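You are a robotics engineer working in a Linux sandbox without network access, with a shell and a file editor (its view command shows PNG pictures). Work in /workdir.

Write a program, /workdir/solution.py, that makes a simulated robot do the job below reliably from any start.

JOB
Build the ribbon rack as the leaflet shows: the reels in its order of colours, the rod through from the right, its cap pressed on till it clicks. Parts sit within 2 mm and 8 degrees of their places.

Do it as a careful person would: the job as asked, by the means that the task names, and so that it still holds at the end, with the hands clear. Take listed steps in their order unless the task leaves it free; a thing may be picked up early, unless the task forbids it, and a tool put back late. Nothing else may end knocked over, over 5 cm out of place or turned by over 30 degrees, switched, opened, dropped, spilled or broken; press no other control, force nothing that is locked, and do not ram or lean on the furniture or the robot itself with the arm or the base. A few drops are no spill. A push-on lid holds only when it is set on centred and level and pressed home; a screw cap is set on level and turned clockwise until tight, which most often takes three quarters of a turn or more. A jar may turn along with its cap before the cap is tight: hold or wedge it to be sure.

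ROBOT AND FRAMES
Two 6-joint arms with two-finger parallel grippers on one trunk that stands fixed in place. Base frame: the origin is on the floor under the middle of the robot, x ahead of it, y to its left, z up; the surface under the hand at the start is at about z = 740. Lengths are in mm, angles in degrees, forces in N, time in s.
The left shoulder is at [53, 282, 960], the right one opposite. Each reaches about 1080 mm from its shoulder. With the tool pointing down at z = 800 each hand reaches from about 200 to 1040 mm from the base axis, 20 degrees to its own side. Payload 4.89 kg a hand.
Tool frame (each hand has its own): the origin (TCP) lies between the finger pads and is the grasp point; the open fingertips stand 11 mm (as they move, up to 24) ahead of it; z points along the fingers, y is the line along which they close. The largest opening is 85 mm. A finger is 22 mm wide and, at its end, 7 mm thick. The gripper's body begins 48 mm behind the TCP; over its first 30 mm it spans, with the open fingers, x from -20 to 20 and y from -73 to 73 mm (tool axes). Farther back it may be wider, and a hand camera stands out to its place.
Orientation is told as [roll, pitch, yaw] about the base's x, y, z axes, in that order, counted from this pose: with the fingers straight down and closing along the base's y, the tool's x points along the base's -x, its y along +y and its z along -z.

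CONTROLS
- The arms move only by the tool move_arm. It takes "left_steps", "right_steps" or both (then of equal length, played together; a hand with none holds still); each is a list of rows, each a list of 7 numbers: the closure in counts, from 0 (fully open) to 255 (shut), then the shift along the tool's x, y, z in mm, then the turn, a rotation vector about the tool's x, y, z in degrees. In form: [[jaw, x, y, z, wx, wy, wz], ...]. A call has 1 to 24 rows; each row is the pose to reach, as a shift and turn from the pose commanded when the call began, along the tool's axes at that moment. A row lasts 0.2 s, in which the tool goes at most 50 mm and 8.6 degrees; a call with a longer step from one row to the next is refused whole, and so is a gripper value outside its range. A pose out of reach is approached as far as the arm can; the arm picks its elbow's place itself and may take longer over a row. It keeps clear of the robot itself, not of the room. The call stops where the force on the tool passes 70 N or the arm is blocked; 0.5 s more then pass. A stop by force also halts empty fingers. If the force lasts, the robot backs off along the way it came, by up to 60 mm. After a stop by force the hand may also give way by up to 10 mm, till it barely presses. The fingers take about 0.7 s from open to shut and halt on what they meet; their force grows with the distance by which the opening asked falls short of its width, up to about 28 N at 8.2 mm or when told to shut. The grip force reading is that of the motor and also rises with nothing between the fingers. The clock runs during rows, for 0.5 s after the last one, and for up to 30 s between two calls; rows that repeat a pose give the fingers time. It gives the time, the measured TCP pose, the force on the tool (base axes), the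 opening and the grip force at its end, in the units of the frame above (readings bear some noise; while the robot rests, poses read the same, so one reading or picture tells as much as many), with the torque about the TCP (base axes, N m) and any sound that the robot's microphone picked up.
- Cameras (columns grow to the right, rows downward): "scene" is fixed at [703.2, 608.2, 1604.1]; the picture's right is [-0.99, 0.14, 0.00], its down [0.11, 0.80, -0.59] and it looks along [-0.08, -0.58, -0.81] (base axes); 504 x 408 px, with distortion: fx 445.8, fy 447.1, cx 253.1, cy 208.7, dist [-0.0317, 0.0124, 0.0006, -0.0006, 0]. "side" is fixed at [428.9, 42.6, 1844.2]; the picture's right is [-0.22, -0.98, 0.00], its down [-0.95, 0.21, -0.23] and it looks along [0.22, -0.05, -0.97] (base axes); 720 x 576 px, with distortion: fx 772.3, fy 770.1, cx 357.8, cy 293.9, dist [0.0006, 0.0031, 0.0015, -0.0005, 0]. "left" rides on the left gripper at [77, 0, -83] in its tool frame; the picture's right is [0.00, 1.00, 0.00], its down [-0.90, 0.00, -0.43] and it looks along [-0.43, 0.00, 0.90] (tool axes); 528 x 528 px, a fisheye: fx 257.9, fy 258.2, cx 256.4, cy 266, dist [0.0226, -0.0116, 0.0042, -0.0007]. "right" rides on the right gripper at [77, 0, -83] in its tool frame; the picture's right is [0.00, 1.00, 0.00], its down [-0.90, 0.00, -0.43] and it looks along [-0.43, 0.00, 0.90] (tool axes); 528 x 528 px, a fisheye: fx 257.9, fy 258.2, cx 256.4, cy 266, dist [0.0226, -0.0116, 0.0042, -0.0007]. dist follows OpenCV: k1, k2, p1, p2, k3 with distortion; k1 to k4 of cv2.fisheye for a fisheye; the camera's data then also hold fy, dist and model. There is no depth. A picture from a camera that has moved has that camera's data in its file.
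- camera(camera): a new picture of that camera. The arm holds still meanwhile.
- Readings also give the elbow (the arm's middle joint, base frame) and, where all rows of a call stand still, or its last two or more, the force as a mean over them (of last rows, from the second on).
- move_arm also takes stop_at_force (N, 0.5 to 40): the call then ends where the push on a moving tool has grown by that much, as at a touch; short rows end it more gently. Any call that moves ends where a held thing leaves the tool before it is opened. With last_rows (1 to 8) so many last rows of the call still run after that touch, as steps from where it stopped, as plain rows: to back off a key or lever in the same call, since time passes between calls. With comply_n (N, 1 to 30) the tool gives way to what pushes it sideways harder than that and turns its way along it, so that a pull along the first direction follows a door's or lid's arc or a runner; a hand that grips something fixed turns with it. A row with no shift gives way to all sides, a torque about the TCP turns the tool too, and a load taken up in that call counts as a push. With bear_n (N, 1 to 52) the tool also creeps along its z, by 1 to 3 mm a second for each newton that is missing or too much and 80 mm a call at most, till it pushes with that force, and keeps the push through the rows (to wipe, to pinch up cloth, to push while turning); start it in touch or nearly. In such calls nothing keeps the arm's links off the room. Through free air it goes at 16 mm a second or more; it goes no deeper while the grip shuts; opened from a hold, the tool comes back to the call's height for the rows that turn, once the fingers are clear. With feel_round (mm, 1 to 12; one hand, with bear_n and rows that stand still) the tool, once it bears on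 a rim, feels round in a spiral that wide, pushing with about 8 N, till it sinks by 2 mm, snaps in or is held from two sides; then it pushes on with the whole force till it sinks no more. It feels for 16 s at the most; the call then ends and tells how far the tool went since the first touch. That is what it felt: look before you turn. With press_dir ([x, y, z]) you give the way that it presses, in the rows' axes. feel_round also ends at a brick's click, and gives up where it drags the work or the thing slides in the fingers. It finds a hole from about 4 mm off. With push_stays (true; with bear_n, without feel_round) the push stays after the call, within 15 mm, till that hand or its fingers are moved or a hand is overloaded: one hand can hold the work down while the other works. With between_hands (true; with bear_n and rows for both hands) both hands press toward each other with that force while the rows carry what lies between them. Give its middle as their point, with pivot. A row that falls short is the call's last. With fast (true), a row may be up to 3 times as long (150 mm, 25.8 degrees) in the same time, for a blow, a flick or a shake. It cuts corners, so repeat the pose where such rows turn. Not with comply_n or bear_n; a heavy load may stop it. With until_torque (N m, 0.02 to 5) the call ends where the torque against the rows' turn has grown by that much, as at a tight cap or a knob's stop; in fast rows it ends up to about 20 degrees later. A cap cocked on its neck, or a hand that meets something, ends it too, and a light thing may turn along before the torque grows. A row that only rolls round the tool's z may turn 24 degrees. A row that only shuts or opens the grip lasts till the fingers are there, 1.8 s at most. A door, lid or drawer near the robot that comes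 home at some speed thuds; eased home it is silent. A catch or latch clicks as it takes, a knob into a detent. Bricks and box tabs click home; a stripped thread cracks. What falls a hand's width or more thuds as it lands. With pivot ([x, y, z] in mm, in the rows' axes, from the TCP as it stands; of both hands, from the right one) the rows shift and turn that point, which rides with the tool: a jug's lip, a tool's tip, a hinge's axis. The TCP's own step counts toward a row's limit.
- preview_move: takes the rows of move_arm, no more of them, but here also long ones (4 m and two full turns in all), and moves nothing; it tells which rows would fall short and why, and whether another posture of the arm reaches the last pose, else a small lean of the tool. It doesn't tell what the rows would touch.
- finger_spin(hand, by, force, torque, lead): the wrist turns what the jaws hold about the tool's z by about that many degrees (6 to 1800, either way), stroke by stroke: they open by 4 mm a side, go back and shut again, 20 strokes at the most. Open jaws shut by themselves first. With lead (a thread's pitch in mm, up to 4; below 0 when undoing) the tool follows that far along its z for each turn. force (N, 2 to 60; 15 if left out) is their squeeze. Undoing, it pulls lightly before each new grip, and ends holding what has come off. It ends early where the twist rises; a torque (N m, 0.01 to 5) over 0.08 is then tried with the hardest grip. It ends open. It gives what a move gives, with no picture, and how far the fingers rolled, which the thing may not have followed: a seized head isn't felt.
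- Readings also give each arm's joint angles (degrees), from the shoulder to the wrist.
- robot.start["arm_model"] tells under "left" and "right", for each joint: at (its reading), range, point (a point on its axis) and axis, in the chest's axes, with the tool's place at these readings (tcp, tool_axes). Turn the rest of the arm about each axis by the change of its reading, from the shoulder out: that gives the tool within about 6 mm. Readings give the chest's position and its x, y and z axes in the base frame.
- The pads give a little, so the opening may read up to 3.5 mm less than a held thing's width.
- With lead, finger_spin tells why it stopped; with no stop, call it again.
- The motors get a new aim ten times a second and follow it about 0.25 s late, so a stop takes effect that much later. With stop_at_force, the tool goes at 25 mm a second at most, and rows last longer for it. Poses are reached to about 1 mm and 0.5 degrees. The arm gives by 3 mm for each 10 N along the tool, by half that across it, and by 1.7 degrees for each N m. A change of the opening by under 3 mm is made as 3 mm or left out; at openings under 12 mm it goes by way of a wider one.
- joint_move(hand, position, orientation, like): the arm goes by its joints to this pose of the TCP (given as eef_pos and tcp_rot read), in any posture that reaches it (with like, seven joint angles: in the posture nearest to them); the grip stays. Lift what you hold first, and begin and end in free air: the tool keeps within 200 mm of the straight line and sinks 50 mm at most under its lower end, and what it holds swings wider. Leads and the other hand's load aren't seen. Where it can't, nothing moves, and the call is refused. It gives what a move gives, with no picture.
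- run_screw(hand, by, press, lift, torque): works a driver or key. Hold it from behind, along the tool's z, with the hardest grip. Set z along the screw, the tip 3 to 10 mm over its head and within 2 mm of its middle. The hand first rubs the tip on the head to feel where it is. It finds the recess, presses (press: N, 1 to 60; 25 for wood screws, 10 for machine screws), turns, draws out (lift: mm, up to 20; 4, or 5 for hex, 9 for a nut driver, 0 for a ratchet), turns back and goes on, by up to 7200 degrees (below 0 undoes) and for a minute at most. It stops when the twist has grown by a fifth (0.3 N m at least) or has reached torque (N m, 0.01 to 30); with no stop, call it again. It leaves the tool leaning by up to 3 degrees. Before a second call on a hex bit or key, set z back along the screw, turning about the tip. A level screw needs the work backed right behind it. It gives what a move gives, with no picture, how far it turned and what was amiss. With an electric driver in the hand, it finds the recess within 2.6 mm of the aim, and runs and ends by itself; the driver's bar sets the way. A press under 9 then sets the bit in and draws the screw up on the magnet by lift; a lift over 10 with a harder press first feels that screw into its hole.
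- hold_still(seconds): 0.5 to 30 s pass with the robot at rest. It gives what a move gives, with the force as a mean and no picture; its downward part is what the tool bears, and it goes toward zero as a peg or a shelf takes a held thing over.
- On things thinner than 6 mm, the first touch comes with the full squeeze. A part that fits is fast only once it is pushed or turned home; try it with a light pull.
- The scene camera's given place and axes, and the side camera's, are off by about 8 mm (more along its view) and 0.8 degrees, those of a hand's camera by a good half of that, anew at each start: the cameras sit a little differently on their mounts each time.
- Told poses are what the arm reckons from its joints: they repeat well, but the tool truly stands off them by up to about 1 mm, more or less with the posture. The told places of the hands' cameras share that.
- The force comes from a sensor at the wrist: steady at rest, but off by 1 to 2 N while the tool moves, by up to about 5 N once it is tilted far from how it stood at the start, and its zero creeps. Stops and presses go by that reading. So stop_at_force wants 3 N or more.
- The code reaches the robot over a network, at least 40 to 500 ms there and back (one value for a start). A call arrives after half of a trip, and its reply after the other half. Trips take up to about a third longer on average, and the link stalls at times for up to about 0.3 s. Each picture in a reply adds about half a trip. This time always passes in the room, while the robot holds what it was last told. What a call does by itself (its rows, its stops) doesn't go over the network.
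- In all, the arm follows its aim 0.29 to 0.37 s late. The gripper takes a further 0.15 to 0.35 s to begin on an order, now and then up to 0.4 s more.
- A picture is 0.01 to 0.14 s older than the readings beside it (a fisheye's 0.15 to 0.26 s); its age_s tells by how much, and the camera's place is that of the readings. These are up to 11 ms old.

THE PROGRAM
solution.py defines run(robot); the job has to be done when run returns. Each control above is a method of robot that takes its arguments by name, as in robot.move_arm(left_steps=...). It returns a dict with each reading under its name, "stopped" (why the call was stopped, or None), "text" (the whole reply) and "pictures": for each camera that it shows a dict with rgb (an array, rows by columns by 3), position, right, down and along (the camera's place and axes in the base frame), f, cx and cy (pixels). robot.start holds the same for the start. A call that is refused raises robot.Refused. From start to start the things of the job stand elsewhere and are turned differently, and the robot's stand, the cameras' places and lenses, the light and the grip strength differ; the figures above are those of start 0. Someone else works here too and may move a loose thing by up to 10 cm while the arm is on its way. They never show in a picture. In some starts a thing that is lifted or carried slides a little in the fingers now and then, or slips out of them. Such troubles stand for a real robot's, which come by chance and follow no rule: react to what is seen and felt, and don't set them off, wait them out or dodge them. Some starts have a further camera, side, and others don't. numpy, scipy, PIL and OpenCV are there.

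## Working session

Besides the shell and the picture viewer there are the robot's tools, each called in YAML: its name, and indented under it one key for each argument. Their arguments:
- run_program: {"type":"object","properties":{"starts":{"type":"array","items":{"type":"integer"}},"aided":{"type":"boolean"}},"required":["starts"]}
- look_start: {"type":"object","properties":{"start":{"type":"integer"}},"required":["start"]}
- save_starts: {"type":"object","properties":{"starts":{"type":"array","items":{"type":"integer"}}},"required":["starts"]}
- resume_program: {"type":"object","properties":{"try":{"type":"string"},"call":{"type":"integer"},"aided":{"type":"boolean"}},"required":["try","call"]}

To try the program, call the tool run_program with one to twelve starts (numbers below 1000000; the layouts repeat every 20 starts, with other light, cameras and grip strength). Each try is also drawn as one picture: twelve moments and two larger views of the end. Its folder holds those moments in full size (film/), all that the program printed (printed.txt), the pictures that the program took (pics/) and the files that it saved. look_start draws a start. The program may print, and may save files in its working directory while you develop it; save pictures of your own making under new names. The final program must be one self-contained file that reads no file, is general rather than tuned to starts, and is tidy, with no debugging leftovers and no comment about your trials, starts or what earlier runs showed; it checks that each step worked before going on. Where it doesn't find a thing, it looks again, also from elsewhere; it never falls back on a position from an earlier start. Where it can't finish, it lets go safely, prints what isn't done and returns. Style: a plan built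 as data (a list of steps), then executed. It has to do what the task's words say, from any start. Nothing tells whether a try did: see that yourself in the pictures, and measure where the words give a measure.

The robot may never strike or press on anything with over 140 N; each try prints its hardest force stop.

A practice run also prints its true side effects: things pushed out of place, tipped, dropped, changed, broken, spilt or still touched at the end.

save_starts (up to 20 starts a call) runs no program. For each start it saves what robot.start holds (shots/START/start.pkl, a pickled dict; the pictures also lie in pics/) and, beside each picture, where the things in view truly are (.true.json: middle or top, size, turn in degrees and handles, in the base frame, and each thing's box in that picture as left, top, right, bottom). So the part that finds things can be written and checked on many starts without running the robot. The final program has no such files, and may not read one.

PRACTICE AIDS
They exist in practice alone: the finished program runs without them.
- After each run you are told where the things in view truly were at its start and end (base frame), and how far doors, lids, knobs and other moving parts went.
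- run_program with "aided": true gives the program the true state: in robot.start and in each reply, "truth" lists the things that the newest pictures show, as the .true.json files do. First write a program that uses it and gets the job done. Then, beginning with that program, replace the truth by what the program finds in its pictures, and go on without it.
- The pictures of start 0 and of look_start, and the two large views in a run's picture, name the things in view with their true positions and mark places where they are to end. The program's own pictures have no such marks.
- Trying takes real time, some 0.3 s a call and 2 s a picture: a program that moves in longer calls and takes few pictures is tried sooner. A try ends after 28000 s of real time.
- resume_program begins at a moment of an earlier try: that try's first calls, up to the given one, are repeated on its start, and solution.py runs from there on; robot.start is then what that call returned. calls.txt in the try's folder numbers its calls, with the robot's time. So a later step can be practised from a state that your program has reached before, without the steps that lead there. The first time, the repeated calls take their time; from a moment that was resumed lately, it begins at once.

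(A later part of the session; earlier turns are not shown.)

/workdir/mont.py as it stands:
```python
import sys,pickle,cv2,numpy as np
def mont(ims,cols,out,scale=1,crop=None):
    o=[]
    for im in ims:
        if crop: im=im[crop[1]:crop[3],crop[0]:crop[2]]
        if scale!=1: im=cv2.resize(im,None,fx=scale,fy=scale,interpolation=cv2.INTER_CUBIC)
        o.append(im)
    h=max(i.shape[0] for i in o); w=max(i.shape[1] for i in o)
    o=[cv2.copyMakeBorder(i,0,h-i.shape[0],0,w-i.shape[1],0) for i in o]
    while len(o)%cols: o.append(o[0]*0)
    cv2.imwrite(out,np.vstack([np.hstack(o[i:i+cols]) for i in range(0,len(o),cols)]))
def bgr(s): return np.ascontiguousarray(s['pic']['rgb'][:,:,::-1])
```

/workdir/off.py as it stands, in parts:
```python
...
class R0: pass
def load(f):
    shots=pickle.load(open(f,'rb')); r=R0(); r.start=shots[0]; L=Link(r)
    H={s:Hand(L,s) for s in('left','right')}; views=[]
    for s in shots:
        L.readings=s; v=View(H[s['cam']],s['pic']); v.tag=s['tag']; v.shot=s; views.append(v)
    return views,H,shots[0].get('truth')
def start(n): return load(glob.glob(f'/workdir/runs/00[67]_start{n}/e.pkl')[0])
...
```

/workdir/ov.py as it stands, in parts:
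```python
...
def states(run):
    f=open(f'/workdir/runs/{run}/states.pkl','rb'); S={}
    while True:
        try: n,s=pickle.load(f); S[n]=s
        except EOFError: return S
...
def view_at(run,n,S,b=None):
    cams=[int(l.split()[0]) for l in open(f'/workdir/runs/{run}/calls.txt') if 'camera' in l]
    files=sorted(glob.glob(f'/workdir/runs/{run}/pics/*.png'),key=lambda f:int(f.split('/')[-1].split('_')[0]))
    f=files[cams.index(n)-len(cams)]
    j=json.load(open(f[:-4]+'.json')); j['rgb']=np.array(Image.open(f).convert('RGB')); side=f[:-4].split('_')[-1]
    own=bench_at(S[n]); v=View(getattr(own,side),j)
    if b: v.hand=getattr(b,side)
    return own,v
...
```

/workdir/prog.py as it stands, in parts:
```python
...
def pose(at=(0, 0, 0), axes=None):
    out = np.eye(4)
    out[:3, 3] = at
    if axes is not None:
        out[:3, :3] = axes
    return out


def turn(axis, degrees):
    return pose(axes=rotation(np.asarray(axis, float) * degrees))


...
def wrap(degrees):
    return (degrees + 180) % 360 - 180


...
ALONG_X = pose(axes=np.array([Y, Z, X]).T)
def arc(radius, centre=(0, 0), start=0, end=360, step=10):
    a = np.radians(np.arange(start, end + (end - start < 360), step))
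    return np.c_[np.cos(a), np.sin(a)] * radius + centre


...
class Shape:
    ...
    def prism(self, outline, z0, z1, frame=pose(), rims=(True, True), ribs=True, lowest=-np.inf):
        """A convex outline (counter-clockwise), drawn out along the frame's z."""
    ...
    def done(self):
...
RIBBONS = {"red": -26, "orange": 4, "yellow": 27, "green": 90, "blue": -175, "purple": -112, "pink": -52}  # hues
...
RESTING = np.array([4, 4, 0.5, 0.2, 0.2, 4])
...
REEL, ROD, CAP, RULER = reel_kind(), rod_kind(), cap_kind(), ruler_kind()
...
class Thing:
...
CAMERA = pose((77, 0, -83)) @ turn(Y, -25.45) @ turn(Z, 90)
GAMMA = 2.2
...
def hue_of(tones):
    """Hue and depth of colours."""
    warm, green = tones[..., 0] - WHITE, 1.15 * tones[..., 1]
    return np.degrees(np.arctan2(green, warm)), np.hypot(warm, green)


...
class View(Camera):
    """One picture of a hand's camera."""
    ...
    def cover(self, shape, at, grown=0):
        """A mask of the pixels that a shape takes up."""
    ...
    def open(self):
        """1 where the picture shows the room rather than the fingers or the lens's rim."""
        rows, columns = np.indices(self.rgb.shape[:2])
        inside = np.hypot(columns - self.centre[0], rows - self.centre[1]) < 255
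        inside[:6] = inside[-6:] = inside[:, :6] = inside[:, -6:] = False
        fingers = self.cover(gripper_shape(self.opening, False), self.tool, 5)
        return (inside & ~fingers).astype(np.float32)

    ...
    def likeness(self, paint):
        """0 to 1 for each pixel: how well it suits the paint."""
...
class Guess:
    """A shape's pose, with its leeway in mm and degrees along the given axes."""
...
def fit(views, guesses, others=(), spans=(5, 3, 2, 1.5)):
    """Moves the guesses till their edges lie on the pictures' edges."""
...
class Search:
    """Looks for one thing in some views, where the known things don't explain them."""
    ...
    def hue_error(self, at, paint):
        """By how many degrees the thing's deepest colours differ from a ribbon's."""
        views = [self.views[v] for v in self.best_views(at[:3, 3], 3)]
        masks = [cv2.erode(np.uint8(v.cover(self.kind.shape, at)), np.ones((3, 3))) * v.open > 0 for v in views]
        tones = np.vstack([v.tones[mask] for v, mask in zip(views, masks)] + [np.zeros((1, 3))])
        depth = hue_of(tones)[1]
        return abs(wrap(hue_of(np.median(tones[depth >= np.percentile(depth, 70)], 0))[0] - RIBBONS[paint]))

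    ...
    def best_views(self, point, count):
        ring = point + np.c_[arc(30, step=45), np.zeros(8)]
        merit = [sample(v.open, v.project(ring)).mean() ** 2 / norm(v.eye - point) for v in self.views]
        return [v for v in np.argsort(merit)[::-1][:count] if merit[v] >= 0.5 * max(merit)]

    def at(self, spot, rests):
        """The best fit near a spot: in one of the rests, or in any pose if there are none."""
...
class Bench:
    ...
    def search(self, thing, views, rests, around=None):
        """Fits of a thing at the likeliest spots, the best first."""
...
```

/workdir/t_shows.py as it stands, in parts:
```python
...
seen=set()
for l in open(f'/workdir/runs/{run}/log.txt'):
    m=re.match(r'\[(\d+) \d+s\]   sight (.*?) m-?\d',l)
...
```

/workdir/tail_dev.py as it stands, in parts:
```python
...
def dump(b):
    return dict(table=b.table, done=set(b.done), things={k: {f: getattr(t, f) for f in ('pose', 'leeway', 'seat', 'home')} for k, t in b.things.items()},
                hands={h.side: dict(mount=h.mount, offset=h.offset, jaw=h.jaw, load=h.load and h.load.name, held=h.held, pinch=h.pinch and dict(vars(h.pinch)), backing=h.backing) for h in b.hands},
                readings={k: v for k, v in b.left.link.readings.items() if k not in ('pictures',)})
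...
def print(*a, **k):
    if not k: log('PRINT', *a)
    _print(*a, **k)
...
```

run_program:
  starts: [200,201,202,203,204,205,206,207,208,209]
  aided: false

```text
start 200: the program ran to its end; ended at 883 s after 386 calls; force stops 0; side effects: none; picture: runs/029_start200/film.png
truly, at the start (base frame, mm): rack base middle [714.0, -28.0, 758.0], turned -94.0 degrees; end cheek middle [757.0, 316.0, 784.0], turned -77.0 degrees; divider middle [658.0, 340.0, 778.0], turned -77.0 degrees; divider middle [669.0, 295.0, 778.0], turned -77.0 degrees; divider middle [690.0, 206.0, 778.0], turned -77.0 degrees; divider middle [746.0, 361.0, 778.0], turned -77.0 degrees; divider middle [767.0, 271.0, 778.0], turned -77.0 degrees; divider middle [778.0, 226.0, 778.0], turned -77.0 degrees; end cheek middle [680.0, 250.0, 784.0], turned -77.0 degrees; ribbon reel middle [622.0, -296.0, 751.0], turned 94.0 degrees; ribbon reel middle [822.0, -187.0, 751.0], turned 90.0 degrees; ribbon reel middle [708.0, -308.0, 751.0], turned 156.0 degrees; ribbon reel middle [722.0, -221.0, 751.0], turned -170.0 degrees; ribbon reel middle [883.0, -482.0, 751.0], turned -123.0 degrees; ribbon reel middle [916.0, -274.0, 751.0], turned 147.0 degrees; ribbon reel middle [683.0, -431.0, 751.0], turned 67.0 degrees
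truly, at the end (base frame, mm): rack base middle [714.0, -28.0, 758.0], turned -94.0 degrees; end cheek middle [719.0, -141.0, 787.0], turned -94.0 degrees; divider middle [724.0, -76.0, 781.0], turned -94.0 degrees; divider middle [726.0, -45.0, 781.0], turned -94.0 degrees; divider middle [733.0, 50.0, 781.0], turned -94.0 degrees; divider middle [721.0, -108.0, 781.0], turned -94.0 degrees; divider middle [729.0, -13.0, 781.0], turned -94.0 degrees; divider middle [731.0, 19.0, 781.0], turned -94.0 degrees; end cheek middle [735.0, 84.0, 787.0], turned -94.0 degrees; ribbon reel middle [734.0, 66.0, 789.0], turned -4.0 degrees; ribbon reel middle [732.0, 34.0, 789.0], turned -4.0 degrees; ribbon reel middle [730.0, 3.0, 790.0], turned 176.0 degrees; ribbon reel middle [727.0, -29.0, 789.0], turned -4.0 degrees; ribbon reel middle [725.0, -61.0, 790.0], turned 176.0 degrees; ribbon reel middle [723.0, -91.0, 789.0], turned 176.0 degrees; ribbon reel middle [721.0, -123.0, 789.0], turned 176.0 degrees
yellow reel: the yellow reel is not where it was
the rack is built

start 201: the program ran to its end; ended at 939 s after 417 calls; force stops 0; side effects: none; picture: runs/029_start201/film.png
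truly, at the start (base frame, mm): rack base middle [676.0, -6.0, 758.0], turned -99.0 degrees; end cheek middle [647.0, 350.0, 784.0], turned -92.0 degrees; divider middle [558.0, 398.0, 778.0], turned -92.0 degrees; divider middle [557.0, 352.0, 778.0], turned -92.0 degrees; divider middle [554.0, 260.0, 778.0], turned -92.0 degrees; divider middle [648.0, 396.0, 778.0], turned -92.0 degrees; divider middle [646.0, 304.0, 778.0], turned -92.0 degrees; divider middle [644.0, 258.0, 778.0], turned -92.0 degrees; end cheek middle [556.0, 306.0, 784.0], turned -92.0 degrees; ribbon reel middle [664.0, -303.0, 751.0], turned -134.0 degrees; ribbon reel middle [781.0, -223.0, 751.0], turned -122.0 degrees; ribbon reel middle [499.0, -470.0, 751.0], turned 59.0 degrees; ribbon reel middle [644.0, -216.0, 751.0], turned 76.0 degrees; ribbon reel middle [629.0, -400.0, 751.0], turned 97.0 degrees; ribbon reel middle [851.0, -358.0, 751.0], turned 46.0 degrees; ribbon reel middle [442.0, -148.0, 751.0], turned 107.0 degrees
truly, at the end (base frame, mm): rack base middle [676.0, -6.0, 758.0], turned -99.0 degrees; end cheek middle [672.0, -119.0, 787.0], turned -99.0 degrees; divider middle [677.0, -86.0, 781.0], turned -99.0 degrees; divider middle [686.0, -23.0, 781.0], turned -99.0 degrees; divider middle [697.0, 39.0, 781.0], turned -99.0 degrees; divider middle [682.0, -54.0, 781.0], turned -99.0 degrees; divider middle [691.0, 8.0, 781.0], turned -99.0 degrees; divider middle [702.0, 71.0, 781.0], turned -99.0 degrees; end cheek middle [707.0, 104.0, 787.0], turned -99.0 degrees; ribbon reel middle [704.0, 87.0, 790.0], turned 171.0 degrees; ribbon reel middle [699.0, 55.0, 790.0], turned 171.0 degrees; ribbon reel middle [694.0, 24.0, 790.0], turned 171.0 degrees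; ribbon reel middle [689.0, -9.0, 790.0], turned -9.0 degrees; ribbon reel middle [684.0, -39.0, 790.0], turned 171.0 degrees; ribbon reel middle [679.0, -71.0, 789.0], turned 171.0 degrees; ribbon reel middle [674.0, -101.0, 790.0], turned 171.0 degrees
the rack is built

start 202: the program ran to its end; ended at 1013 s after 416 calls; force stops 0; side effects: none; picture: runs/029_start202/film.png
truly, at the start (base frame, mm): rack base middle [662.0, 3.0, 758.0], turned -90.0 degrees; end cheek middle [739.0, 291.0, 784.0], turned -82.0 degrees; divider middle [644.0, 324.0, 778.0], turned -82.0 degrees; divider middle [650.0, 279.0, 778.0], turned -82.0 degrees; divider middle [663.0, 188.0, 778.0], turned -82.0 degrees; divider middle [733.0, 337.0, 778.0], turned -82.0 degrees; divider middle [746.0, 246.0, 778.0], turned -82.0 degrees; divider middle [752.0, 200.0, 778.0], turned -82.0 degrees; end cheek middle [656.0, 233.0, 784.0], turned -82.0 degrees; ribbon reel middle [546.0, -250.0, 751.0], turned 83.0 degrees; ribbon reel middle [729.0, -199.0, 751.0], turned 136.0 degrees; ribbon reel middle [672.0, -322.0, 751.0], turned -163.0 degrees; ribbon reel middle [503.0, -71.0, 751.0], turned -63.0 degrees; ribbon reel middle [709.0, -459.0, 751.0], turned -12.0 degrees; ribbon reel middle [848.0, -269.0, 751.0], turned -36.0 degrees; ribbon reel middle [510.0, -348.0, 751.0], turned 171.0 degrees
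truly, at the end (base frame, mm): rack base middle [662.0, 3.0, 758.0], turned -90.0 degrees; end cheek middle [675.0, -110.0, 787.0], turned -90.0 degrees; divider middle [675.0, -45.0, 781.0], turned -90.0 degrees; divider middle [675.0, -13.0, 781.0], turned -90.0 degrees; divider middle [675.0, 82.0, 781.0], turned -90.0 degrees; divider middle [675.0, -76.0, 781.0], turned -90.0 degrees; divider middle [675.0, 19.0, 781.0], turned -90.0 degrees; divider middle [675.0, 51.0, 781.0], turned -90.0 degrees; end cheek middle [675.0, 115.0, 787.0], turned -90.0 degrees; ribbon reel middle [675.0, 98.0, 790.0], turned -180.0 degrees; ribbon reel middle [675.0, 66.0, 790.0], turned 0.0 degrees; ribbon reel middle [675.0, 35.0, 790.0], turned -180.0 degrees; ribbon reel middle [675.0, 4.0, 790.0], turned -180.0 degrees; ribbon reel middle [675.0, -27.0, 789.0], turned 0.0 degrees; ribbon reel middle [675.0, -60.0, 790.0], turned 0.0 degrees; ribbon reel middle [675.0, -93.0, 790.0], turned -180.0 degrees
the rack is built

start 203: the program ran to its end; ended at 1070 s after 483 calls; force stops 0; side effects: none; picture: runs/029_start203/film.png
truly, at the start (base frame, mm): rack base middle [603.0, -2.0, 758.0], turned 171.0 degrees; end cheek middle [737.0, 374.0, 784.0], turned -67.0 degrees; divider middle [636.0, 381.0, 778.0], turned -67.0 degrees; divider middle [654.0, 339.0, 778.0], turned -67.0 degrees; divider middle [690.0, 254.0, 778.0], turned -67.0 degrees; divider middle [719.0, 417.0, 778.0], turned -67.0 degrees; divider middle [755.0, 332.0, 778.0], turned -67.0 degrees; divider middle [773.0, 290.0, 778.0], turned -67.0 degrees; end cheek middle [672.0, 297.0, 784.0], turned -67.0 degrees; ribbon reel middle [651.0, -305.0, 751.0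], turned 172.0 degrees; ribbon reel middle [707.0, -148.0, 751.0], turned -35.0 degrees; ribbon reel middle [587.0, -394.0, 751.0], turned 107.0 degrees; ribbon reel middle [540.0, -192.0, 751.0], turned 31.0 degrees; ribbon reel middle [740.0, -453.0, 751.0], turned -114.0 degrees; ribbon reel middle [780.0, -310.0, 751.0], turned -139.0 degrees; ribbon reel middle [410.0, -352.0, 751.0], turned 78.0 degrees
truly, at the end (base frame, mm): rack base middle [566.0, 14.0, 758.0], turned -89.0 degrees; end cheek middle [580.0, -99.0, 787.0], turned -90.0 degrees; divider middle [580.0, -33.0, 781.0], turned -89.0 degrees; divider middle [579.0, -2.0, 781.0], turned -89.0 degrees; divider middle [579.0, 93.0, 781.0], turned -89.0 degrees; divider middle [580.0, -65.0, 781.0], turned -89.0 degrees; divider middle [579.0, 30.0, 781.0], turned -89.0 degrees; divider middle [579.0, 62.0, 781.0], turned -89.0 degrees; end cheek middle [578.0, 127.0, 787.0], turned -89.0 degrees; ribbon reel middle [578.0, 109.0, 790.0], turned -179.0 degrees; ribbon reel middle [578.0, 78.0, 790.0], turned 1.0 degrees; ribbon reel middle [579.0, 46.0, 790.0], turned -179.0 degrees; ribbon reel middle [579.0, 14.0, 790.0], turned -179.0 degrees; ribbon reel middle [579.0, -17.0, 790.0], turned -179.0 degrees; ribbon reel middle [580.0, -49.0, 789.0], turned 1.0 degrees; ribbon reel middle [580.0, -81.0, 789.0], turned -179.0 degrees
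the rack is built

start 204: the program ran to its end; ended at 1100 s after 426 calls; force stops 0; side effects: none; picture: runs/029_start204/film.png
truly, at the start (base frame, mm): rack base middle [718.0, -90.0, 758.0], turned -86.0 degrees; end cheek middle [776.0, 187.0, 784.0], turned -85.0 degrees; divider middle [682.0, 225.0, 778.0], turned -85.0 degrees; divider middle [686.0, 179.0, 778.0], turned -85.0 degrees; divider middle [693.0, 88.0, 778.0], turned -85.0 degrees; divider middle [772.0, 233.0, 778.0], turned -85.0 degrees; divider middle [779.0, 141.0, 778.0], turned -85.0 degrees; divider middle [783.0, 95.0, 778.0], turned -85.0 degrees; end cheek middle [690.0, 133.0, 784.0], turned -85.0 degrees; ribbon reel middle [696.0, -414.0, 751.0], turned -122.0 degrees; ribbon reel middle [790.0, -292.0, 751.0], turned -176.0 degrees; ribbon reel middle [547.0, -501.0, 751.0], turned 49.0 degrees; ribbon reel middle [602.0, -161.0, 751.0], turned 84.0 degrees; ribbon reel middle [742.0, -540.0, 751.0], turned -16.0 degrees; ribbon reel middle [880.0, -397.0, 751.0], turned 35.0 degrees; ribbon reel middle [600.0, -358.0, 751.0], turned 142.0 degrees
truly, at the end (base frame, mm): rack base middle [718.0, -90.0, 758.0], turned -86.0 degrees; end cheek middle [740.0, -201.0, 787.0], turned -86.0 degrees; divider middle [735.0, -136.0, 781.0], turned -86.0 degrees; divider middle [732.0, -104.0, 781.0], turned -86.0 degrees; divider middle [725.0, -10.0, 781.0], turned -86.0 degrees; divider middle [737.0, -168.0, 781.0], turned -86.0 degrees; divider middle [730.0, -73.0, 781.0], turned -86.0 degrees; divider middle [728.0, -41.0, 781.0], turned -86.0 degrees; end cheek middle [723.0, 24.0, 787.0], turned -86.0 degrees; ribbon reel middle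 [724.0, 6.0, 790.0], turned -176.0 degrees; ribbon reel middle [726.0, -25.0, 790.0], turned -176.0 degrees; ribbon reel middle [729.0, -57.0, 790.0], turned -176.0 degrees; ribbon reel middle [731.0, -89.0, 790.0], turned 4.0 degrees; ribbon reel middle [733.0, -120.0, 789.0], turned 4.0 degrees; ribbon reel middle [736.0, -152.0, 790.0], turned -176.0 degrees; ribbon reel middle [738.0, -183.0, 789.0], turned -176.0 degrees
cap: the cap has left the left hand
the rack is built

start 205: the program ran to its end; ended at 978 s after 425 calls; force stops 0; side effects: none; picture: runs/029_start205/film.png
truly, at the start (base frame, mm): rack base middle [729.0, 66.0, 758.0], turned -92.0 degrees; end cheek middle [864.0, 396.0, 784.0], turned -102.0 degrees; divider middle [785.0, 459.0, 778.0], turned -102.0 degrees; divider middle [776.0, 414.0, 778.0], turned -102.0 degrees; divider middle [757.0, 324.0, 778.0], turned -102.0 degrees; divider middle [873.0, 441.0, 778.0], turned -102.0 degrees; divider middle [854.0, 351.0, 778.0], turned -102.0 degrees; divider middle [845.0, 306.0, 778.0], turned -102.0 degrees; end cheek middle [766.0, 369.0, 784.0], turned -102.0 degrees; ribbon reel middle [743.0, -249.0, 751.0], turned -160.0 degrees; ribbon reel middle [848.0, -104.0, 751.0], turned 87.0 degrees; ribbon reel middle [469.0, -272.0, 751.0], turned -63.0 degrees; ribbon reel middle [730.0, -126.0, 751.0], turned 89.0 degrees; ribbon reel middle [755.0, -374.0, 751.0], turned -116.0 degrees; ribbon reel middle [847.0, -239.0, 751.0], turned 17.0 degrees; ribbon reel middle [515.0, -185.0, 751.0], turned -9.0 degrees
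truly, at the end (base frame, mm): rack base middle [729.0, 66.0, 758.0], turned -92.0 degrees; end cheek middle [739.0, -47.0, 787.0], turned -92.0 degrees; divider middle [739.0, -14.0, 781.0], turned -92.0 degrees; divider middle [741.0, 50.0, 781.0], turned -92.0 degrees; divider middle [743.0, 113.0, 781.0], turned -92.0 degrees; divider middle [740.0, 18.0, 781.0], turned -92.0 degrees; divider middle [742.0, 81.0, 781.0], turned -92.0 degrees; divider middle [744.0, 145.0, 781.0], turned -92.0 degrees; end cheek middle [745.0, 179.0, 787.0], turned -92.0 degrees; ribbon reel middle [745.0, 160.0, 790.0], turned 178.0 degrees; ribbon reel middle [744.0, 129.0, 790.0], turned -2.0 degrees; ribbon reel middle [743.0, 98.0, 790.0], turned -2.0 degrees; ribbon reel middle [742.0, 66.0, 790.0], turned -2.0 degrees; ribbon reel middle [741.0, 34.0, 790.0], turned 178.0 degrees; ribbon reel middle [740.0, 3.0, 789.0], turned -2.0 degrees; ribbon reel middle [739.0, -30.0, 790.0], turned -2.0 degrees
the rack is built

start 206: the program ran to its end; ended at 1140 s after 479 calls; force stops 0; side effects: none; picture: runs/029_start206/film.png
truly, at the start (base frame, mm): rack base middle [735.0, -16.0, 758.0], turned -90.0 degrees; end cheek middle [797.0, 306.0, 784.0], turned -106.0 degrees; divider middle [723.0, 375.0, 778.0], turned -106.0 degrees; divider middle [711.0, 330.0, 778.0], turned -106.0 degrees; divider middle [686.0, 242.0, 778.0], turned -106.0 degrees; divider middle [810.0, 351.0, 778.0], turned -106.0 degrees; divider middle [785.0, 262.0, 778.0], turned -106.0 degrees; divider middle [773.0, 218.0, 778.0], turned -106.0 degrees; end cheek middle [698.0, 286.0, 784.0], turned -106.0 degrees; ribbon reel middle [591.0, -202.0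, 751.0], turned 115.0 degrees; ribbon reel middle [879.0, -250.0, 751.0], turned 88.0 degrees; ribbon reel middle [613.0, -461.0, 751.0], turned -17.0 degrees; ribbon reel middle [759.0, -237.0, 751.0], turned 106.0 degrees; ribbon reel middle [760.0, -464.0, 751.0], turned -105.0 degrees; ribbon reel middle [889.0, -382.0, 751.0], turned -156.0 degrees; ribbon reel middle [588.0, -314.0, 751.0], turned 72.0 degrees
truly, at the end (base frame, mm): rack base middle [736.0, -16.0, 758.0], turned -90.0 degrees; end cheek middle [749.0, -129.0, 787.0], turned -90.0 degrees; divider middle [749.0, -96.0, 781.0], turned -90.0 degrees; divider middle [748.0, -32.0, 781.0], turned -90.0 degrees; divider middle [748.0, 31.0, 781.0], turned -90.0 degrees; divider middle [748.0, -64.0, 781.0], turned -90.0 degrees; divider middle [748.0, -1.0, 781.0], turned -90.0 degrees; divider middle [749.0, 63.0, 781.0], turned -90.0 degrees; end cheek middle [749.0, 97.0, 787.0], turned -90.0 degrees; ribbon reel middle [749.0, 79.0, 790.0], turned 0.0 degrees; ribbon reel middle [749.0, 48.0, 790.0], turned 0.0 degrees; ribbon reel middle [749.0, 16.0, 789.0], turned 0.0 degrees; ribbon reel middle [749.0, -16.0, 790.0], turned 0.0 degrees; ribbon reel middle [748.0, -80.0, 790.0], turned 0.0 degrees; ribbon reel middle [748.0, -112.0, 789.0], turned 180.0 degrees; ribbon reel middle [749.0, -47.0, 789.0], turned 180.0 degrees
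centring rod and reels: the blue reel does not stay in its place
the rack is built

start 207: the program ran to its end; ended at 1083 s after 484 calls; force stops 0; side effects: none; picture: runs/029_start207/film.png
truly, at the start (base frame, mm): rack base middle [717.0, -1.0, 758.0], turned -93.0 degrees; end cheek middle [686.0, 369.0, 784.0], turned -64.0 degrees; divider middle [585.0, 371.0, 778.0], turned -64.0 degrees; divider middle [606.0, 330.0, 778.0], turned -64.0 degrees; divider middle [646.0, 247.0, 778.0], turned -64.0 degrees; divider middle [666.0, 410.0, 778.0], turned -64.0 degrees; divider middle [707.0, 328.0, 778.0], turned -64.0 degrees; divider middle [727.0, 286.0, 778.0], turned -64.0 degrees; end cheek middle [626.0, 288.0, 784.0], turned -64.0 degrees; ribbon reel middle [726.0, -283.0, 751.0], turned 90.0 degrees; ribbon reel middle [822.0, -211.0, 751.0], turned 147.0 degrees; ribbon reel middle [514.0, -316.0, 751.0], turned 14.0 degrees; ribbon reel middle [715.0, -177.0, 751.0], turned 92.0 degrees; ribbon reel middle [676.0, -442.0, 751.0], turned -37.0 degrees; ribbon reel middle [894.0, -365.0, 751.0], turned -102.0 degrees; ribbon reel middle [605.0, -257.0, 751.0], turned -14.0 degrees
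truly, at the end (base frame, mm): rack base middle [717.0, -1.0, 758.0], turned -93.0 degrees; end cheek middle [723.0, -115.0, 787.0], turned -93.0 degrees; divider middle [727.0, -50.0, 781.0], turned -93.0 degrees; divider middle [729.0, -18.0, 781.0], turned -93.0 degrees; divider middle [735.0, 77.0, 781.0], turned -93.0 degrees; divider middle [725.0, -81.0, 781.0], turned -93.0 degrees; divider middle [731.0, 14.0, 781.0], turned -93.0 degrees; divider middle [733.0, 45.0, 781.0], turned -93.0 degrees; end cheek middle [736.0, 110.0, 787.0], turned -93.0 degrees; ribbon reel middle [735.0, 93.0, 790.0], turned 177.0 degrees; ribbon reel middle [733.0, 62.0, 790.0], turned -3.0 degrees; ribbon reel middle [732.0, 29.0, 790.0], turned -3.0 degrees; ribbon reel middle [730.0, -3.0, 789.0], turned -3.0 degrees; ribbon reel middle [728.0, -33.0, 790.0], turned -3.0 degrees; ribbon reel middle [726.0, -65.0, 790.0], turned -3.0 degrees; ribbon reel middle [725.0, -97.0, 790.0], turned -3.0 degrees
rod: the left hand finds no place to look from
the rack is built

start 208: the program ran to its end; ended at 1137 s after 472 calls; force stops 0; side effects: none; picture: runs/029_start208/film.png
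truly, at the start (base frame, mm): rack base middle [738.0, 57.0, 758.0], turned 92.0 degrees; end cheek middle [690.0, 320.0, 784.0], turned -117.0 degrees; divider middle [630.0, 402.0, 778.0], turned -117.0 degrees; divider middle [610.0, 361.0, 778.0], turned -117.0 degrees; divider middle [568.0, 279.0, 778.0], turned -117.0 degrees; divider middle [711.0, 361.0, 778.0], turned -117.0 degrees; divider middle [669.0, 279.0, 778.0], turned -117.0 degrees; divider middle [648.0, 238.0, 778.0], turned -117.0 degrees; end cheek middle [589.0, 320.0, 784.0], turned -117.0 degrees; ribbon reel middle [743.0, -256.0, 751.0], turned 120.0 degrees; ribbon reel middle [831.0, -137.0, 751.0], turned 85.0 degrees; ribbon reel middle [535.0, -330.0, 751.0], turned 130.0 degrees; ribbon reel middle [692.0, -144.0, 751.0], turned 118.0 degrees; ribbon reel middle [669.0, -382.0, 751.0], turned -178.0 degrees; ribbon reel middle [840.0, -289.0, 751.0], turned 100.0 degrees; ribbon reel middle [652.0, -254.0, 751.0], turned 107.0 degrees
truly, at the end (base frame, mm): rack base middle [731.0, 45.0, 758.0], turned -90.0 degrees; end cheek middle [744.0, -68.0, 787.0], turned -90.0 degrees; divider middle [744.0, -34.0, 781.0], turned -90.0 degrees; divider middle [744.0, 29.0, 781.0], turned -90.0 degrees; divider middle [743.0, 92.0, 781.0], turned -90.0 degrees; divider middle [744.0, -3.0, 781.0], turned -90.0 degrees; divider middle [744.0, 61.0, 781.0], turned -90.0 degrees; divider middle [743.0, 124.0, 781.0], turned -90.0 degrees; end cheek middle [743.0, 158.0, 787.0], turned -90.0 degrees; ribbon reel middle [743.0, 140.0, 789.0], turned -180.0 degrees; ribbon reel middle [743.0, 108.0, 789.0], turned 0.0 degrees; ribbon reel middle [743.0, 75.0, 789.0], turned -180.0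 degrees; ribbon reel middle [744.0, 45.0, 790.0], turned 0.0 degrees; ribbon reel middle [744.0, 13.0, 790.0], turned -180.0 degrees; ribbon reel middle [744.0, -19.0, 790.0], turned -180.0 degrees; ribbon reel middle [744.0, -51.0, 790.0], turned -180.0 degrees
the rack is built

start 209: the program ran to its end; ended at 1077 s after 423 calls; force stops 0; side effects: none; picture: runs/029_start209/film.png
truly, at the start (base frame, mm): rack base middle [777.0, -82.0, 758.0], turned -91.0 degrees; end cheek middle [750.0, 263.0, 784.0], turned -90.0 degrees; divider middle [660.0, 310.0, 778.0], turned -90.0 degrees; divider middle [660.0, 264.0, 778.0], turned -90.0 degrees; divider middle [660.0, 172.0, 778.0], turned -90.0 degrees; divider middle [750.0, 309.0, 778.0], turned -90.0 degrees; divider middle [750.0, 217.0, 778.0], turned -90.0 degrees; divider middle [750.0, 171.0, 778.0], turned -90.0 degrees; end cheek middle [660.0, 218.0, 784.0], turned -90.0 degrees; ribbon reel middle [734.0, -491.0, 751.0], turned -62.0 degrees; ribbon reel middle [886.0, -227.0, 751.0], turned 90.0 degrees; ribbon reel middle [634.0, -522.0, 751.0], turned 180.0 degrees; ribbon reel middle [782.0, -319.0, 751.0], turned 80.0 degrees; ribbon reel middle [933.0, -507.0, 751.0], turned 111.0 degrees; ribbon reel middle [991.0, -330.0, 751.0], turned -121.0 degrees; ribbon reel middle [608.0, -367.0, 751.0], turned -158.0 degrees
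truly, at the end (base frame, mm): rack base middle [777.0, -82.0, 758.0], turned -90.0 degrees; end cheek middle [789.0, -195.0, 787.0], turned -90.0 degrees; divider middle [790.0, -130.0, 781.0], turned -90.0 degrees; divider middle [790.0, -98.0, 781.0], turned -90.0 degrees; divider middle [791.0, -3.0, 781.0], turned -90.0 degrees; divider middle [789.0, -161.0, 781.0], turned -91.0 degrees; divider middle [790.0, -66.0, 781.0], turned -90.0 degrees; divider middle [790.0, -34.0, 781.0], turned -90.0 degrees; end cheek middle [791.0, 31.0, 787.0], turned -91.0 degrees; ribbon reel middle [791.0, 14.0, 790.0], turned 0.0 degrees; ribbon reel middle [790.0, -17.0, 790.0], turned 0.0 degrees; ribbon reel middle [790.0, -49.0, 789.0], turned 180.0 degrees; ribbon reel middle [790.0, -82.0, 790.0], turned 0.0 degrees; ribbon reel middle [790.0, -112.0, 790.0], turned 0.0 degrees; ribbon reel middle [789.0, -145.0, 790.0], turned 0.0 degrees; ribbon reel middle [789.0, -178.0, 789.0], turned 180.0 degrees
the rack is built
```

```bash
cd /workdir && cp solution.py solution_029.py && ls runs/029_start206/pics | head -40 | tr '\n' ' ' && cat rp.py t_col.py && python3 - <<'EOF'
import cv2,glob,numpy as np
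fs=sorted(glob.glob('/workdir/runs/029_start206/pics/*.png'),key=lambda f:int(f.split('/')[-1].split('_')[0]))
print(len(fs))
sel=[f for f in fs if 'right' in f][1:5]+fs[-2:]
print(sel)
ims=[cv2.resize(cv2.imread(f),(440,440)) for f in sel]
cv2.imwrite('/workdir/v/a.png',np.vstack([np.hstack(ims[:3]),np.hstack(ims[3:])]))
EOF
```

```text
000_left.json 000_left.png 000_right.json 000_right.png 000_scene.json 000_scene.png 000_side.json 000_side.png 002_right.json 002_right.png 004_right.json 004_right.png 007_right.json 007_right.png 010_right.json 010_right.png 013_left.json 013_left.png 016_left.json 016_left.png 018_left.json 018_left.png 021_left.json 021_left.png 026_right.json 026_right.png 029_right.json 029_right.png 031_right.json 031_right.png 034_right.json 034_right.png 036_right.json 036_right.png 042_left.json 042_left.png 045_left.json 045_left.png 047_left.json 047_left.png from ov import *
def views_of(run, count=8, lazy=False):
    """bench (state after the last picture) and the first pictures of a run that may have been cut off"""
    f=open(f'/workdir/runs/{run}/states.pkl','rb'); S={}
    while True:
        try: n,s=pickle.load(f); S[n]=s
        except Exception: break
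    files=sorted(glob.glob(f'/workdir/runs/{run}/pics/*.png'),key=lambda f:int(f.split('/')[-1].split('_')[0]))
    files=[f for f in files if not f.split('/')[-1].startswith('000')][:count]
    b=bench_at(S[0]); V=[]
    for f in files:
        j=json.load(open(f[:-4]+'.json')); j['rgb']=np.array(Image.open(f).convert('RGB')); side=f[:-4].split('_')[-1]
        h=getattr(b,side)
        axes=np.array([j['right'],j['down'],j['along']]).T@CAMERA[:3,:3].T
        h.link.readings[side+'_eef_pos']=list(np.array(j['position'])-axes@CAMERA[:3,3]); h.link.readings[side+'_width']=85
        V.append((lambda h=h,j=j,p=list(h.link.readings[side+"_eef_pos"]),side=side: (h.link.readings.__setitem__(side+"_eef_pos",p),View(h,j))[1]) if lazy else View(h,j))
    return b,V,S
if __name__=='__main__':
    ims=[]
    for run in sys.argv[1:]:
        b,V,S=views_of(run); ims.append(cv2.resize(topview(V),None,fx=.9,fy=.9))
        print(run,len(V),[q for q in S[0]['readings'].get('truth',[]) if q['name']=='rack base'])
    cv2.imwrite('v/a.png',np.hstack(ims))
from off import *
F=[]
for n in range(40,60):
    V,H,T,known,area=calibrated(n); S=[v for v in V if v.tag=='survey']
    row=[]
    for t in T[9:]:
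        P=pose(t['centre'])@turn(Y,-90); px=[]
        ring=t['centre']+np.c_[arc(30,step=45),np.zeros(8)]
        for v in sorted(S,key=lambda v:-sample(v.open,v.project(ring)).mean()**2/norm(v.eye-t['centre']))[:3]:
            m=cv2.erode(v.cover(REEL.shape,P).astype(np.uint8),np.ones((3,3)))*v.open>0
            px.append(v.tones[m])
        px=np.vstack(px)-(0.28,0,0); sat=np.hypot(px[:,0],px[:,1]*1.15)
        row.append(np.median(px[sat>np.percentile(sat,70)],0))
    F.append(row)
F=np.array(F); np.save('v/col.npy',F)
hue=np.degrees(np.arctan2(F[...,1]*1.15,F[...,0])); sat=np.hypot(F[...,0],F[...,1]*1.15)
for i,c in enumerate('red orange yellow green blue purple pink'.split()):
    print(c,'hue',np.percentile((hue[:,i]+90*2+60)%360-240,[0,50,100]),'sat',np.percentile(sat[:,i],[0,50,100]),'L',np.percentile(F[:,i,2],[0,50,100]))
print('min yellow-orange',(hue[:,2]-hue[:,1]).min(),'orange-red',(hue[:,1]-hue[:,0]).min(),'red-pink',(hue[:,0]-hue[:,6]).min(),(sat[:,0]/sat[:,6]).min())
149
['/workdir/runs/029_start206/pics/002_right.png', '/workdir/runs/029_start206/pics/004_right.png', '/workdir/runs/029_start206/pics/007_right.png', '/workdir/runs/029_start206/pics/010_right.png', '/workdir/runs/029_start206/pics/526_right.png', '/workdir/runs/029_start206/pics/528_right.png']
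```

View /workdir/v/a.png

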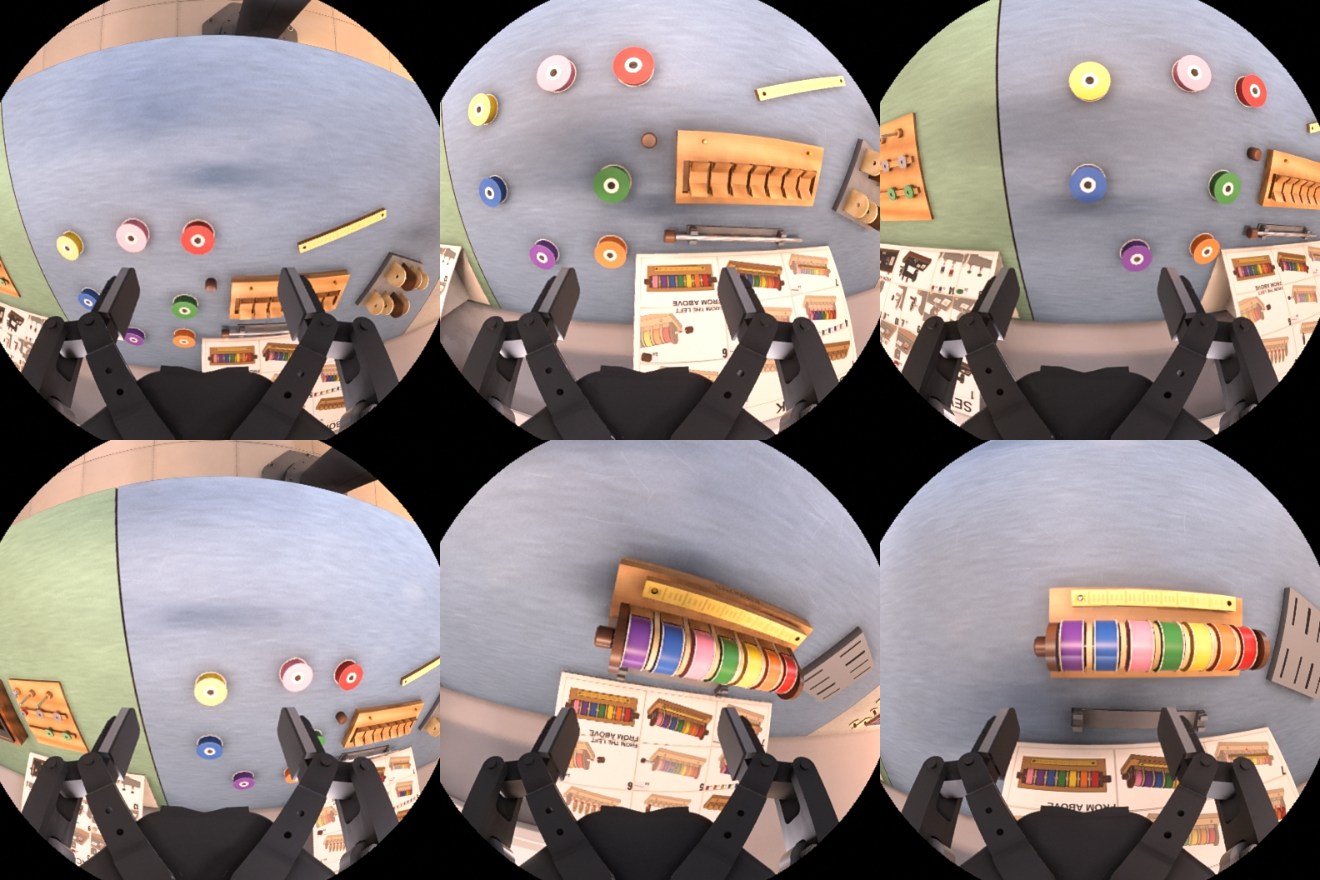

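```bash
cd /workdir && export OMP_NUM_THREADS=1 OPENBLAS_NUM_THREADS=1 && ls shots/6 shots/6/pics && cat > pv.py <<'EOF'
# views from a run's picture files alone (no states needed)
from off import *
import json,os
from PIL import Image
def blank():
    r=R0(); r.start=pickle.load(open('/workdir/shots/0/start.pkl','rb')); return Bench(r)
def file_view(b,f,width=85):
    j=json.load(open(f[:-4]+'.json')); j['rgb']=np.array(Image.open(f).convert('RGB')); side=f[:-4].split('_')[-1]
    h=getattr(b,side); axes=np.array([j['right'],j['down'],j['along']]).T@CAMERA[:3,:3].T
    h.link.readings[side+'_eef_pos']=list(np.array(j['position'])-axes@CAMERA[:3,3]); h.link.readings[side+'_width']=width
    return View(h,j)
def files_of(run):
    fs=sorted(glob.glob(f'/workdir/runs/{run}/pics/*.png'),key=lambda f:int(f.split('/')[-1].split('_')[0]))
    return [f for f in fs if not f.split('/')[-1].startswith('000')]
def true_reels(start):
    T=json.load(open(f'/workdir/shots/{start%20}/pics/000_side.true.json' if os.path.exists(f'/workdir/shots/{start%20}/pics/000_side.true.json') else f'/workdir/shots/{start%20}/pics/000_scene.true.json'))
    T=T if isinstance(T,list) else T['things']
    return [np.array(t['centre']) for t in T if t['name']=='ribbon reel']
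EOF
cat > t_z.py <<'EOF'
from pv import *
b=blank(); V=[file_view(b,f) for f in files_of('029_start206')[:8]]
for v in V:
    red, green, blue = np.log(255 * v.linear ** (1 / GAMMA) + 4).transpose(2, 0, 1)
    tones = np.dstack([red - blue, green - (red + blue) / 2, (red + green + blue) / 3]); print('ref',(tones-v.tones)[100,100])
s=Search(Thing('reel',REEL),V,[])
R=true_reels(206)
for c,p in zip(RIBBONS,R):
    P=pose(p)@turn(Y,-90); print(c,np.array([s.hue_error(P,k) for k in RIBBONS]).round())
g=b.table=(300,1100,-600,600)
EOF
python3 t_z.py
```

```text
shots/6:
pics
start.pkl

shots/6/pics:
000_left.json
000_left.png
000_left.true.json
000_right.json
000_right.png
000_right.true.json
000_scene.json
000_scene.png
000_scene.true.json
000_side.json
000_side.png
000_side.true.json
ref [-0.12 -0.05  5.24]
ref [-0.07 -0.05  5.38]
ref [-0.07 -0.04  5.  ]
ref [-0.1  -0.05  5.37]
ref [-0.26  0.01  5.18]
ref [-0.21  0.01  5.16]
ref [-0.19  0.01  5.07]
ref [-0.23  0.01  5.19]
red [  2.  28.  51. 114. 151.  88.  28.]
orange [ 34.   4.  19.  82. 177. 120.  60.]
yellow [ 66.  36.  13.  50. 145. 152.  92.]
green [110.  80.  57.   6. 101. 164. 136.]
blue [149. 179. 158.  95.   0.  63. 123.]
purple [ 82. 112. 135. 162.  67.   4.  56.]
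pink [151. 179. 156.  93.   2.  65. 125.]
```

```bash
cd /workdir && export OMP_NUM_THREADS=1 OPENBLAS_NUM_THREADS=1 && cat > t_hue0.py <<'EOF'
# collects the reels' pixels from surveys and from the views of the full rack
from pv import *
from ov import states,bench_at,view_at
import re
def pixels(views,at):
    out=[]
    s=Search(Thing('reel',REEL),[],[]); s.views=views
    best=list(s.best_views(at[:3,3],8))
    for i in best:
        v=views[i]; m=cv2.erode(np.uint8(v.cover(REEL.shape,at)),np.ones((3,3)))*v.open>0
        vis=v.cover(Shape().prism(arc(26),-8,8,ALONG_X).done(),at)
        out.append(np.c_[v.tones[m],v.rgb[m].max(1),v.likeness('table')[m],vis[m]].astype(np.float32))
    return out
D={}
runs=sorted(os.path.basename(r) for r in glob.glob('runs/0*') if re.match('0(13|15|16|18|19|25|29)',os.path.basename(r)))[int(sys.argv[1])::2]
for run in runs:
    start=int(run.split('start')[1]); fs=files_of(run)
    if len(fs)<9: continue
    try:
        b=blank(); V=[file_view(b,f) for f in fs[:4]]
        P=[pose(p)@turn(Y,-90) for p in true_reels(start)]
        def own(v,p):
            g=Guess(REEL.shape,p,RESTING); fit([v],[g],[],(6,4,2)); return g.pose
        sur=[[x for v in [V[i] for i in (lambda s:(setattr(s,'views',V),s.best_views(p[:3,3],4))[1])(Search(Thing('reel',REEL),[],[]))] for x in pixels([v],own(v,p))] for p in P]
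        rack=None
        if os.path.exists(f'runs/{run}/log.txt'):
            L=open(f'runs/{run}/log.txt').read(); m=re.search(r'\[(\d+) \d+s\] STEP the check before the rod',L)
            if m:
                S=states(run); ns=[int(x) for x in re.findall(r'\[(\d+) \d+s\]   sight base',L[m.end():])[:3]]
                cams=[int(l.split()[0]) for l in open(f'runs/{run}/calls.txt') if 'camera' in l]; n=ns[1]; n0=cams[cams.index(n)-1]
                b,v=view_at(run,n,S); _,v0=view_at(run,n0,S)
                rack=[[x for w in (v0,v) for x in pixels([w],b.things[f'{c} reel'].pose)] for c in RIBBONS]
        D[run]=sur,rack
    except Exception as e: print(run,repr(e))
pickle.dump(D,open(f'v/hue{sys.argv[1]}.pkl','wb')); print(len(D))
EOF
(python3 t_hue0.py 0 > o1 2>&1 & python3 t_hue0.py 1 > o2 2>&1; wait); tail -5 o1 o2
```

```text
tail: option used in invalid context -- 5
```

```bash
cd /workdir && tail -n 4 o1; tail -n 4 o2; cat > t_hue1.py <<'EOF'
from off import *
D={**pickle.load(open('v/hue0.pkl','rb')),**pickle.load(open('v/hue1.pkl','rb'))}
H=np.array(list(RIBBONS.values()))
def old(px):
    t=np.vstack(px[:3])[:,:3]; d=hue_of(t)[1]; return np.median(t[d>=np.percentile(d,70)],0)
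def new(px,top=245,pc=70,n=3):
    a=np.vstack(px[:n]); t=a[:,:3]; d=hue_of(t)[1]*(a[:,3]<top)*(a[:,4]<0.5)*(t[:,2]>-1.5)
    ok=d>0
    if ok.sum()<20: print('few',ok.sum())
    t,d=t[ok],d[ok]
    return np.median(t[d>=np.percentile(d,pc)],0)
for name,f in (('old',old),('new',new),('new50',lambda p:new(p,pc=50)),('new85',lambda p:new(p,pc=85)),('235',lambda p:new(p,235))):
  for k,w in enumerate(('survey','rack')):
    runs=[r for r in D if D[r][k] is not None]
    T=np.array([[f(px) for px in D[r][k]] for r in runs]); hue,dep=hue_of(T); e=wrap(hue-H)
    bad=[r for r,h in zip(runs,hue) if (linear_sum_assignment(wrap(h[None]-H[:,None])**2)[1]!=range(7)).any()]
    h=H+e
    print(name,w,len(runs),'bad',bad,'gaps',[(h[:,a]-h[:,b]).min().round() for a,b in((1,0),(2,1),(0,6),(6,5),(5,4),(3,2))])
    print('   err',' '.join(f'{c[:3]} {e[:,i].min():.0f}..{np.median(e[:,i]):.0f}..{e[:,i].max():.0f}' for i,c in enumerate(RIBBONS)),' depth min',dep.min(0))
EOF
python3 t_hue1.py | sed 's/np.float64//g;s/np.float32//g'
```

```text
32
32
old survey 64 bad ['015_start92', '016_start97', '025_start123', '029_start206', '015_start97'] gaps [(26.0), (11.0), (-4.0), (-75.0), (51.0), (46.0)]
   err red -8..-1..2 ora -6..0..10 yel -13..0..11 gre -6..1..12 blu -5..-1..1 pur -13..0..6 pin -130..1..29  depth min [0.71 0.41 0.23 0.53 0.62 0.45 0.03]
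old rack 39 bad [] gaps [(30.0), (15.0), (11.0), (52.0), (65.0), (66.0)]
   err red -1..-0..1 ora 1..3..4 yel -4..-3..-1 gre 0..5..9 blu -6..-5..-3 pur -2..1..2 pin -10..7..15  depth min [1.35 1.31 1.25 0.73 1.04 0.67 0.27]
new survey 64 bad [] gaps [(24.0), (16.0), (15.0), (39.0), (43.0), (60.0)]
   err red -16..-1..0 ora -15..-1..2 yel -8..-4..5 gre -6..1..8 blu -4..-1..2 pur -18..0..6 pin -20..-2..11  depth min [0.73 0.77 0.31 0.53 0.67 0.45 0.18]
new rack 39 bad ['013_start87', '016_start99', '018_start109', '016_start90'] gaps [(30.0), (15.0), (10.0), (-2.0), (65.0), (66.0)]
   err red -1..-0..1 ora -1..2..5 yel -5..-3..-2 gre 0..5..9 blu -7..-5..-2 pur -2..1..2 pin -62..4..15  depth min [1.35 1.24 1.37 0.73 1.   0.68 0.4 ]
new50 survey 64 bad [] gaps [(24.0), (15.0), (15.0), (37.0), (44.0), (59.0)]
   err red -12..-1..0 ora -15..-2..2 yel -9..-4..5 gre -6..1..7 blu -3..-0..2 pur -17..-0..6 pin -17..1..11  depth min [0.63 0.61 0.23 0.51 0.64 0.43 0.1 ]
new50 rack 39 bad ['018_start109', '013_start86'] gaps [(28.0), (16.0), (3.0), (-2.0), (64.0), (66.0)]
   err red -2..-0..2 ora -3..1..4 yel -7..-3..-2 gre -0..4..8 blu -6..-4..-1 pur -2..1..3 pin -64..7..22  depth min [1.23 0.72 1.09 0.69 0.9  0.61 0.29]
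new85 survey 64 bad [] gaps [(25.0), (15.0), (14.0), (33.0), (43.0), (60.0)]
   err red -21..-1..1 ora -13..-1..3 yel -8..-4..1 gre -6..1..8 blu -4..-1..2 pur -18..-1..6 pin -25..-5..11  depth min [0.85 0.93 0.58 0.54 0.81 0.52 0.25]
new85 rack 39 bad ['013_start81', '016_start103', '018_start109', '019_start115', '025_start127', '015_start89', '016_start90', '018_start106', '025_start122', '025_start124'] gaps [(31.0), (15.0), (5.0), (-4.0), (65.0), (68.0)]
   err red -1..-0..2 ora 1..3..5 yel -5..-3..-1 gre 1..6..10 blu -7..-6..-3 pur -3..-0..2 pin -63..-59..21  depth min [1.41 1.45 1.57 0.75 1.07 0.71 0.46]
235 survey 64 bad [] gaps [(24.0), (15.0), (15.0), (37.0), (43.0), (61.0)]
   err red -19..-1..0 ora -15..-4..2 yel -8..-5..1 gre -6..1..35 blu -3..-1..2 pur -18..0..6 pin -22..-4..11  depth min [0.79 0.81 0.47 0.52 0.67 0.45 0.21]
235 rack 39 bad ['013_start87', '016_start99', '018_start109', '016_start90', '019_start112', '025_start128'] gaps [(28.0), (15.0), (7.0), (-2.0), (64.0), (66.0)]
   err red -1..-0..1 ora -3..2..4 yel -6..-3..-3 gre 0..5..9 blu -7..-5..-0 pur -2..1..2 pin -62..2..18  depth min [1.33 1.17 1.23 0.73 0.94 0.67 0.41]
```

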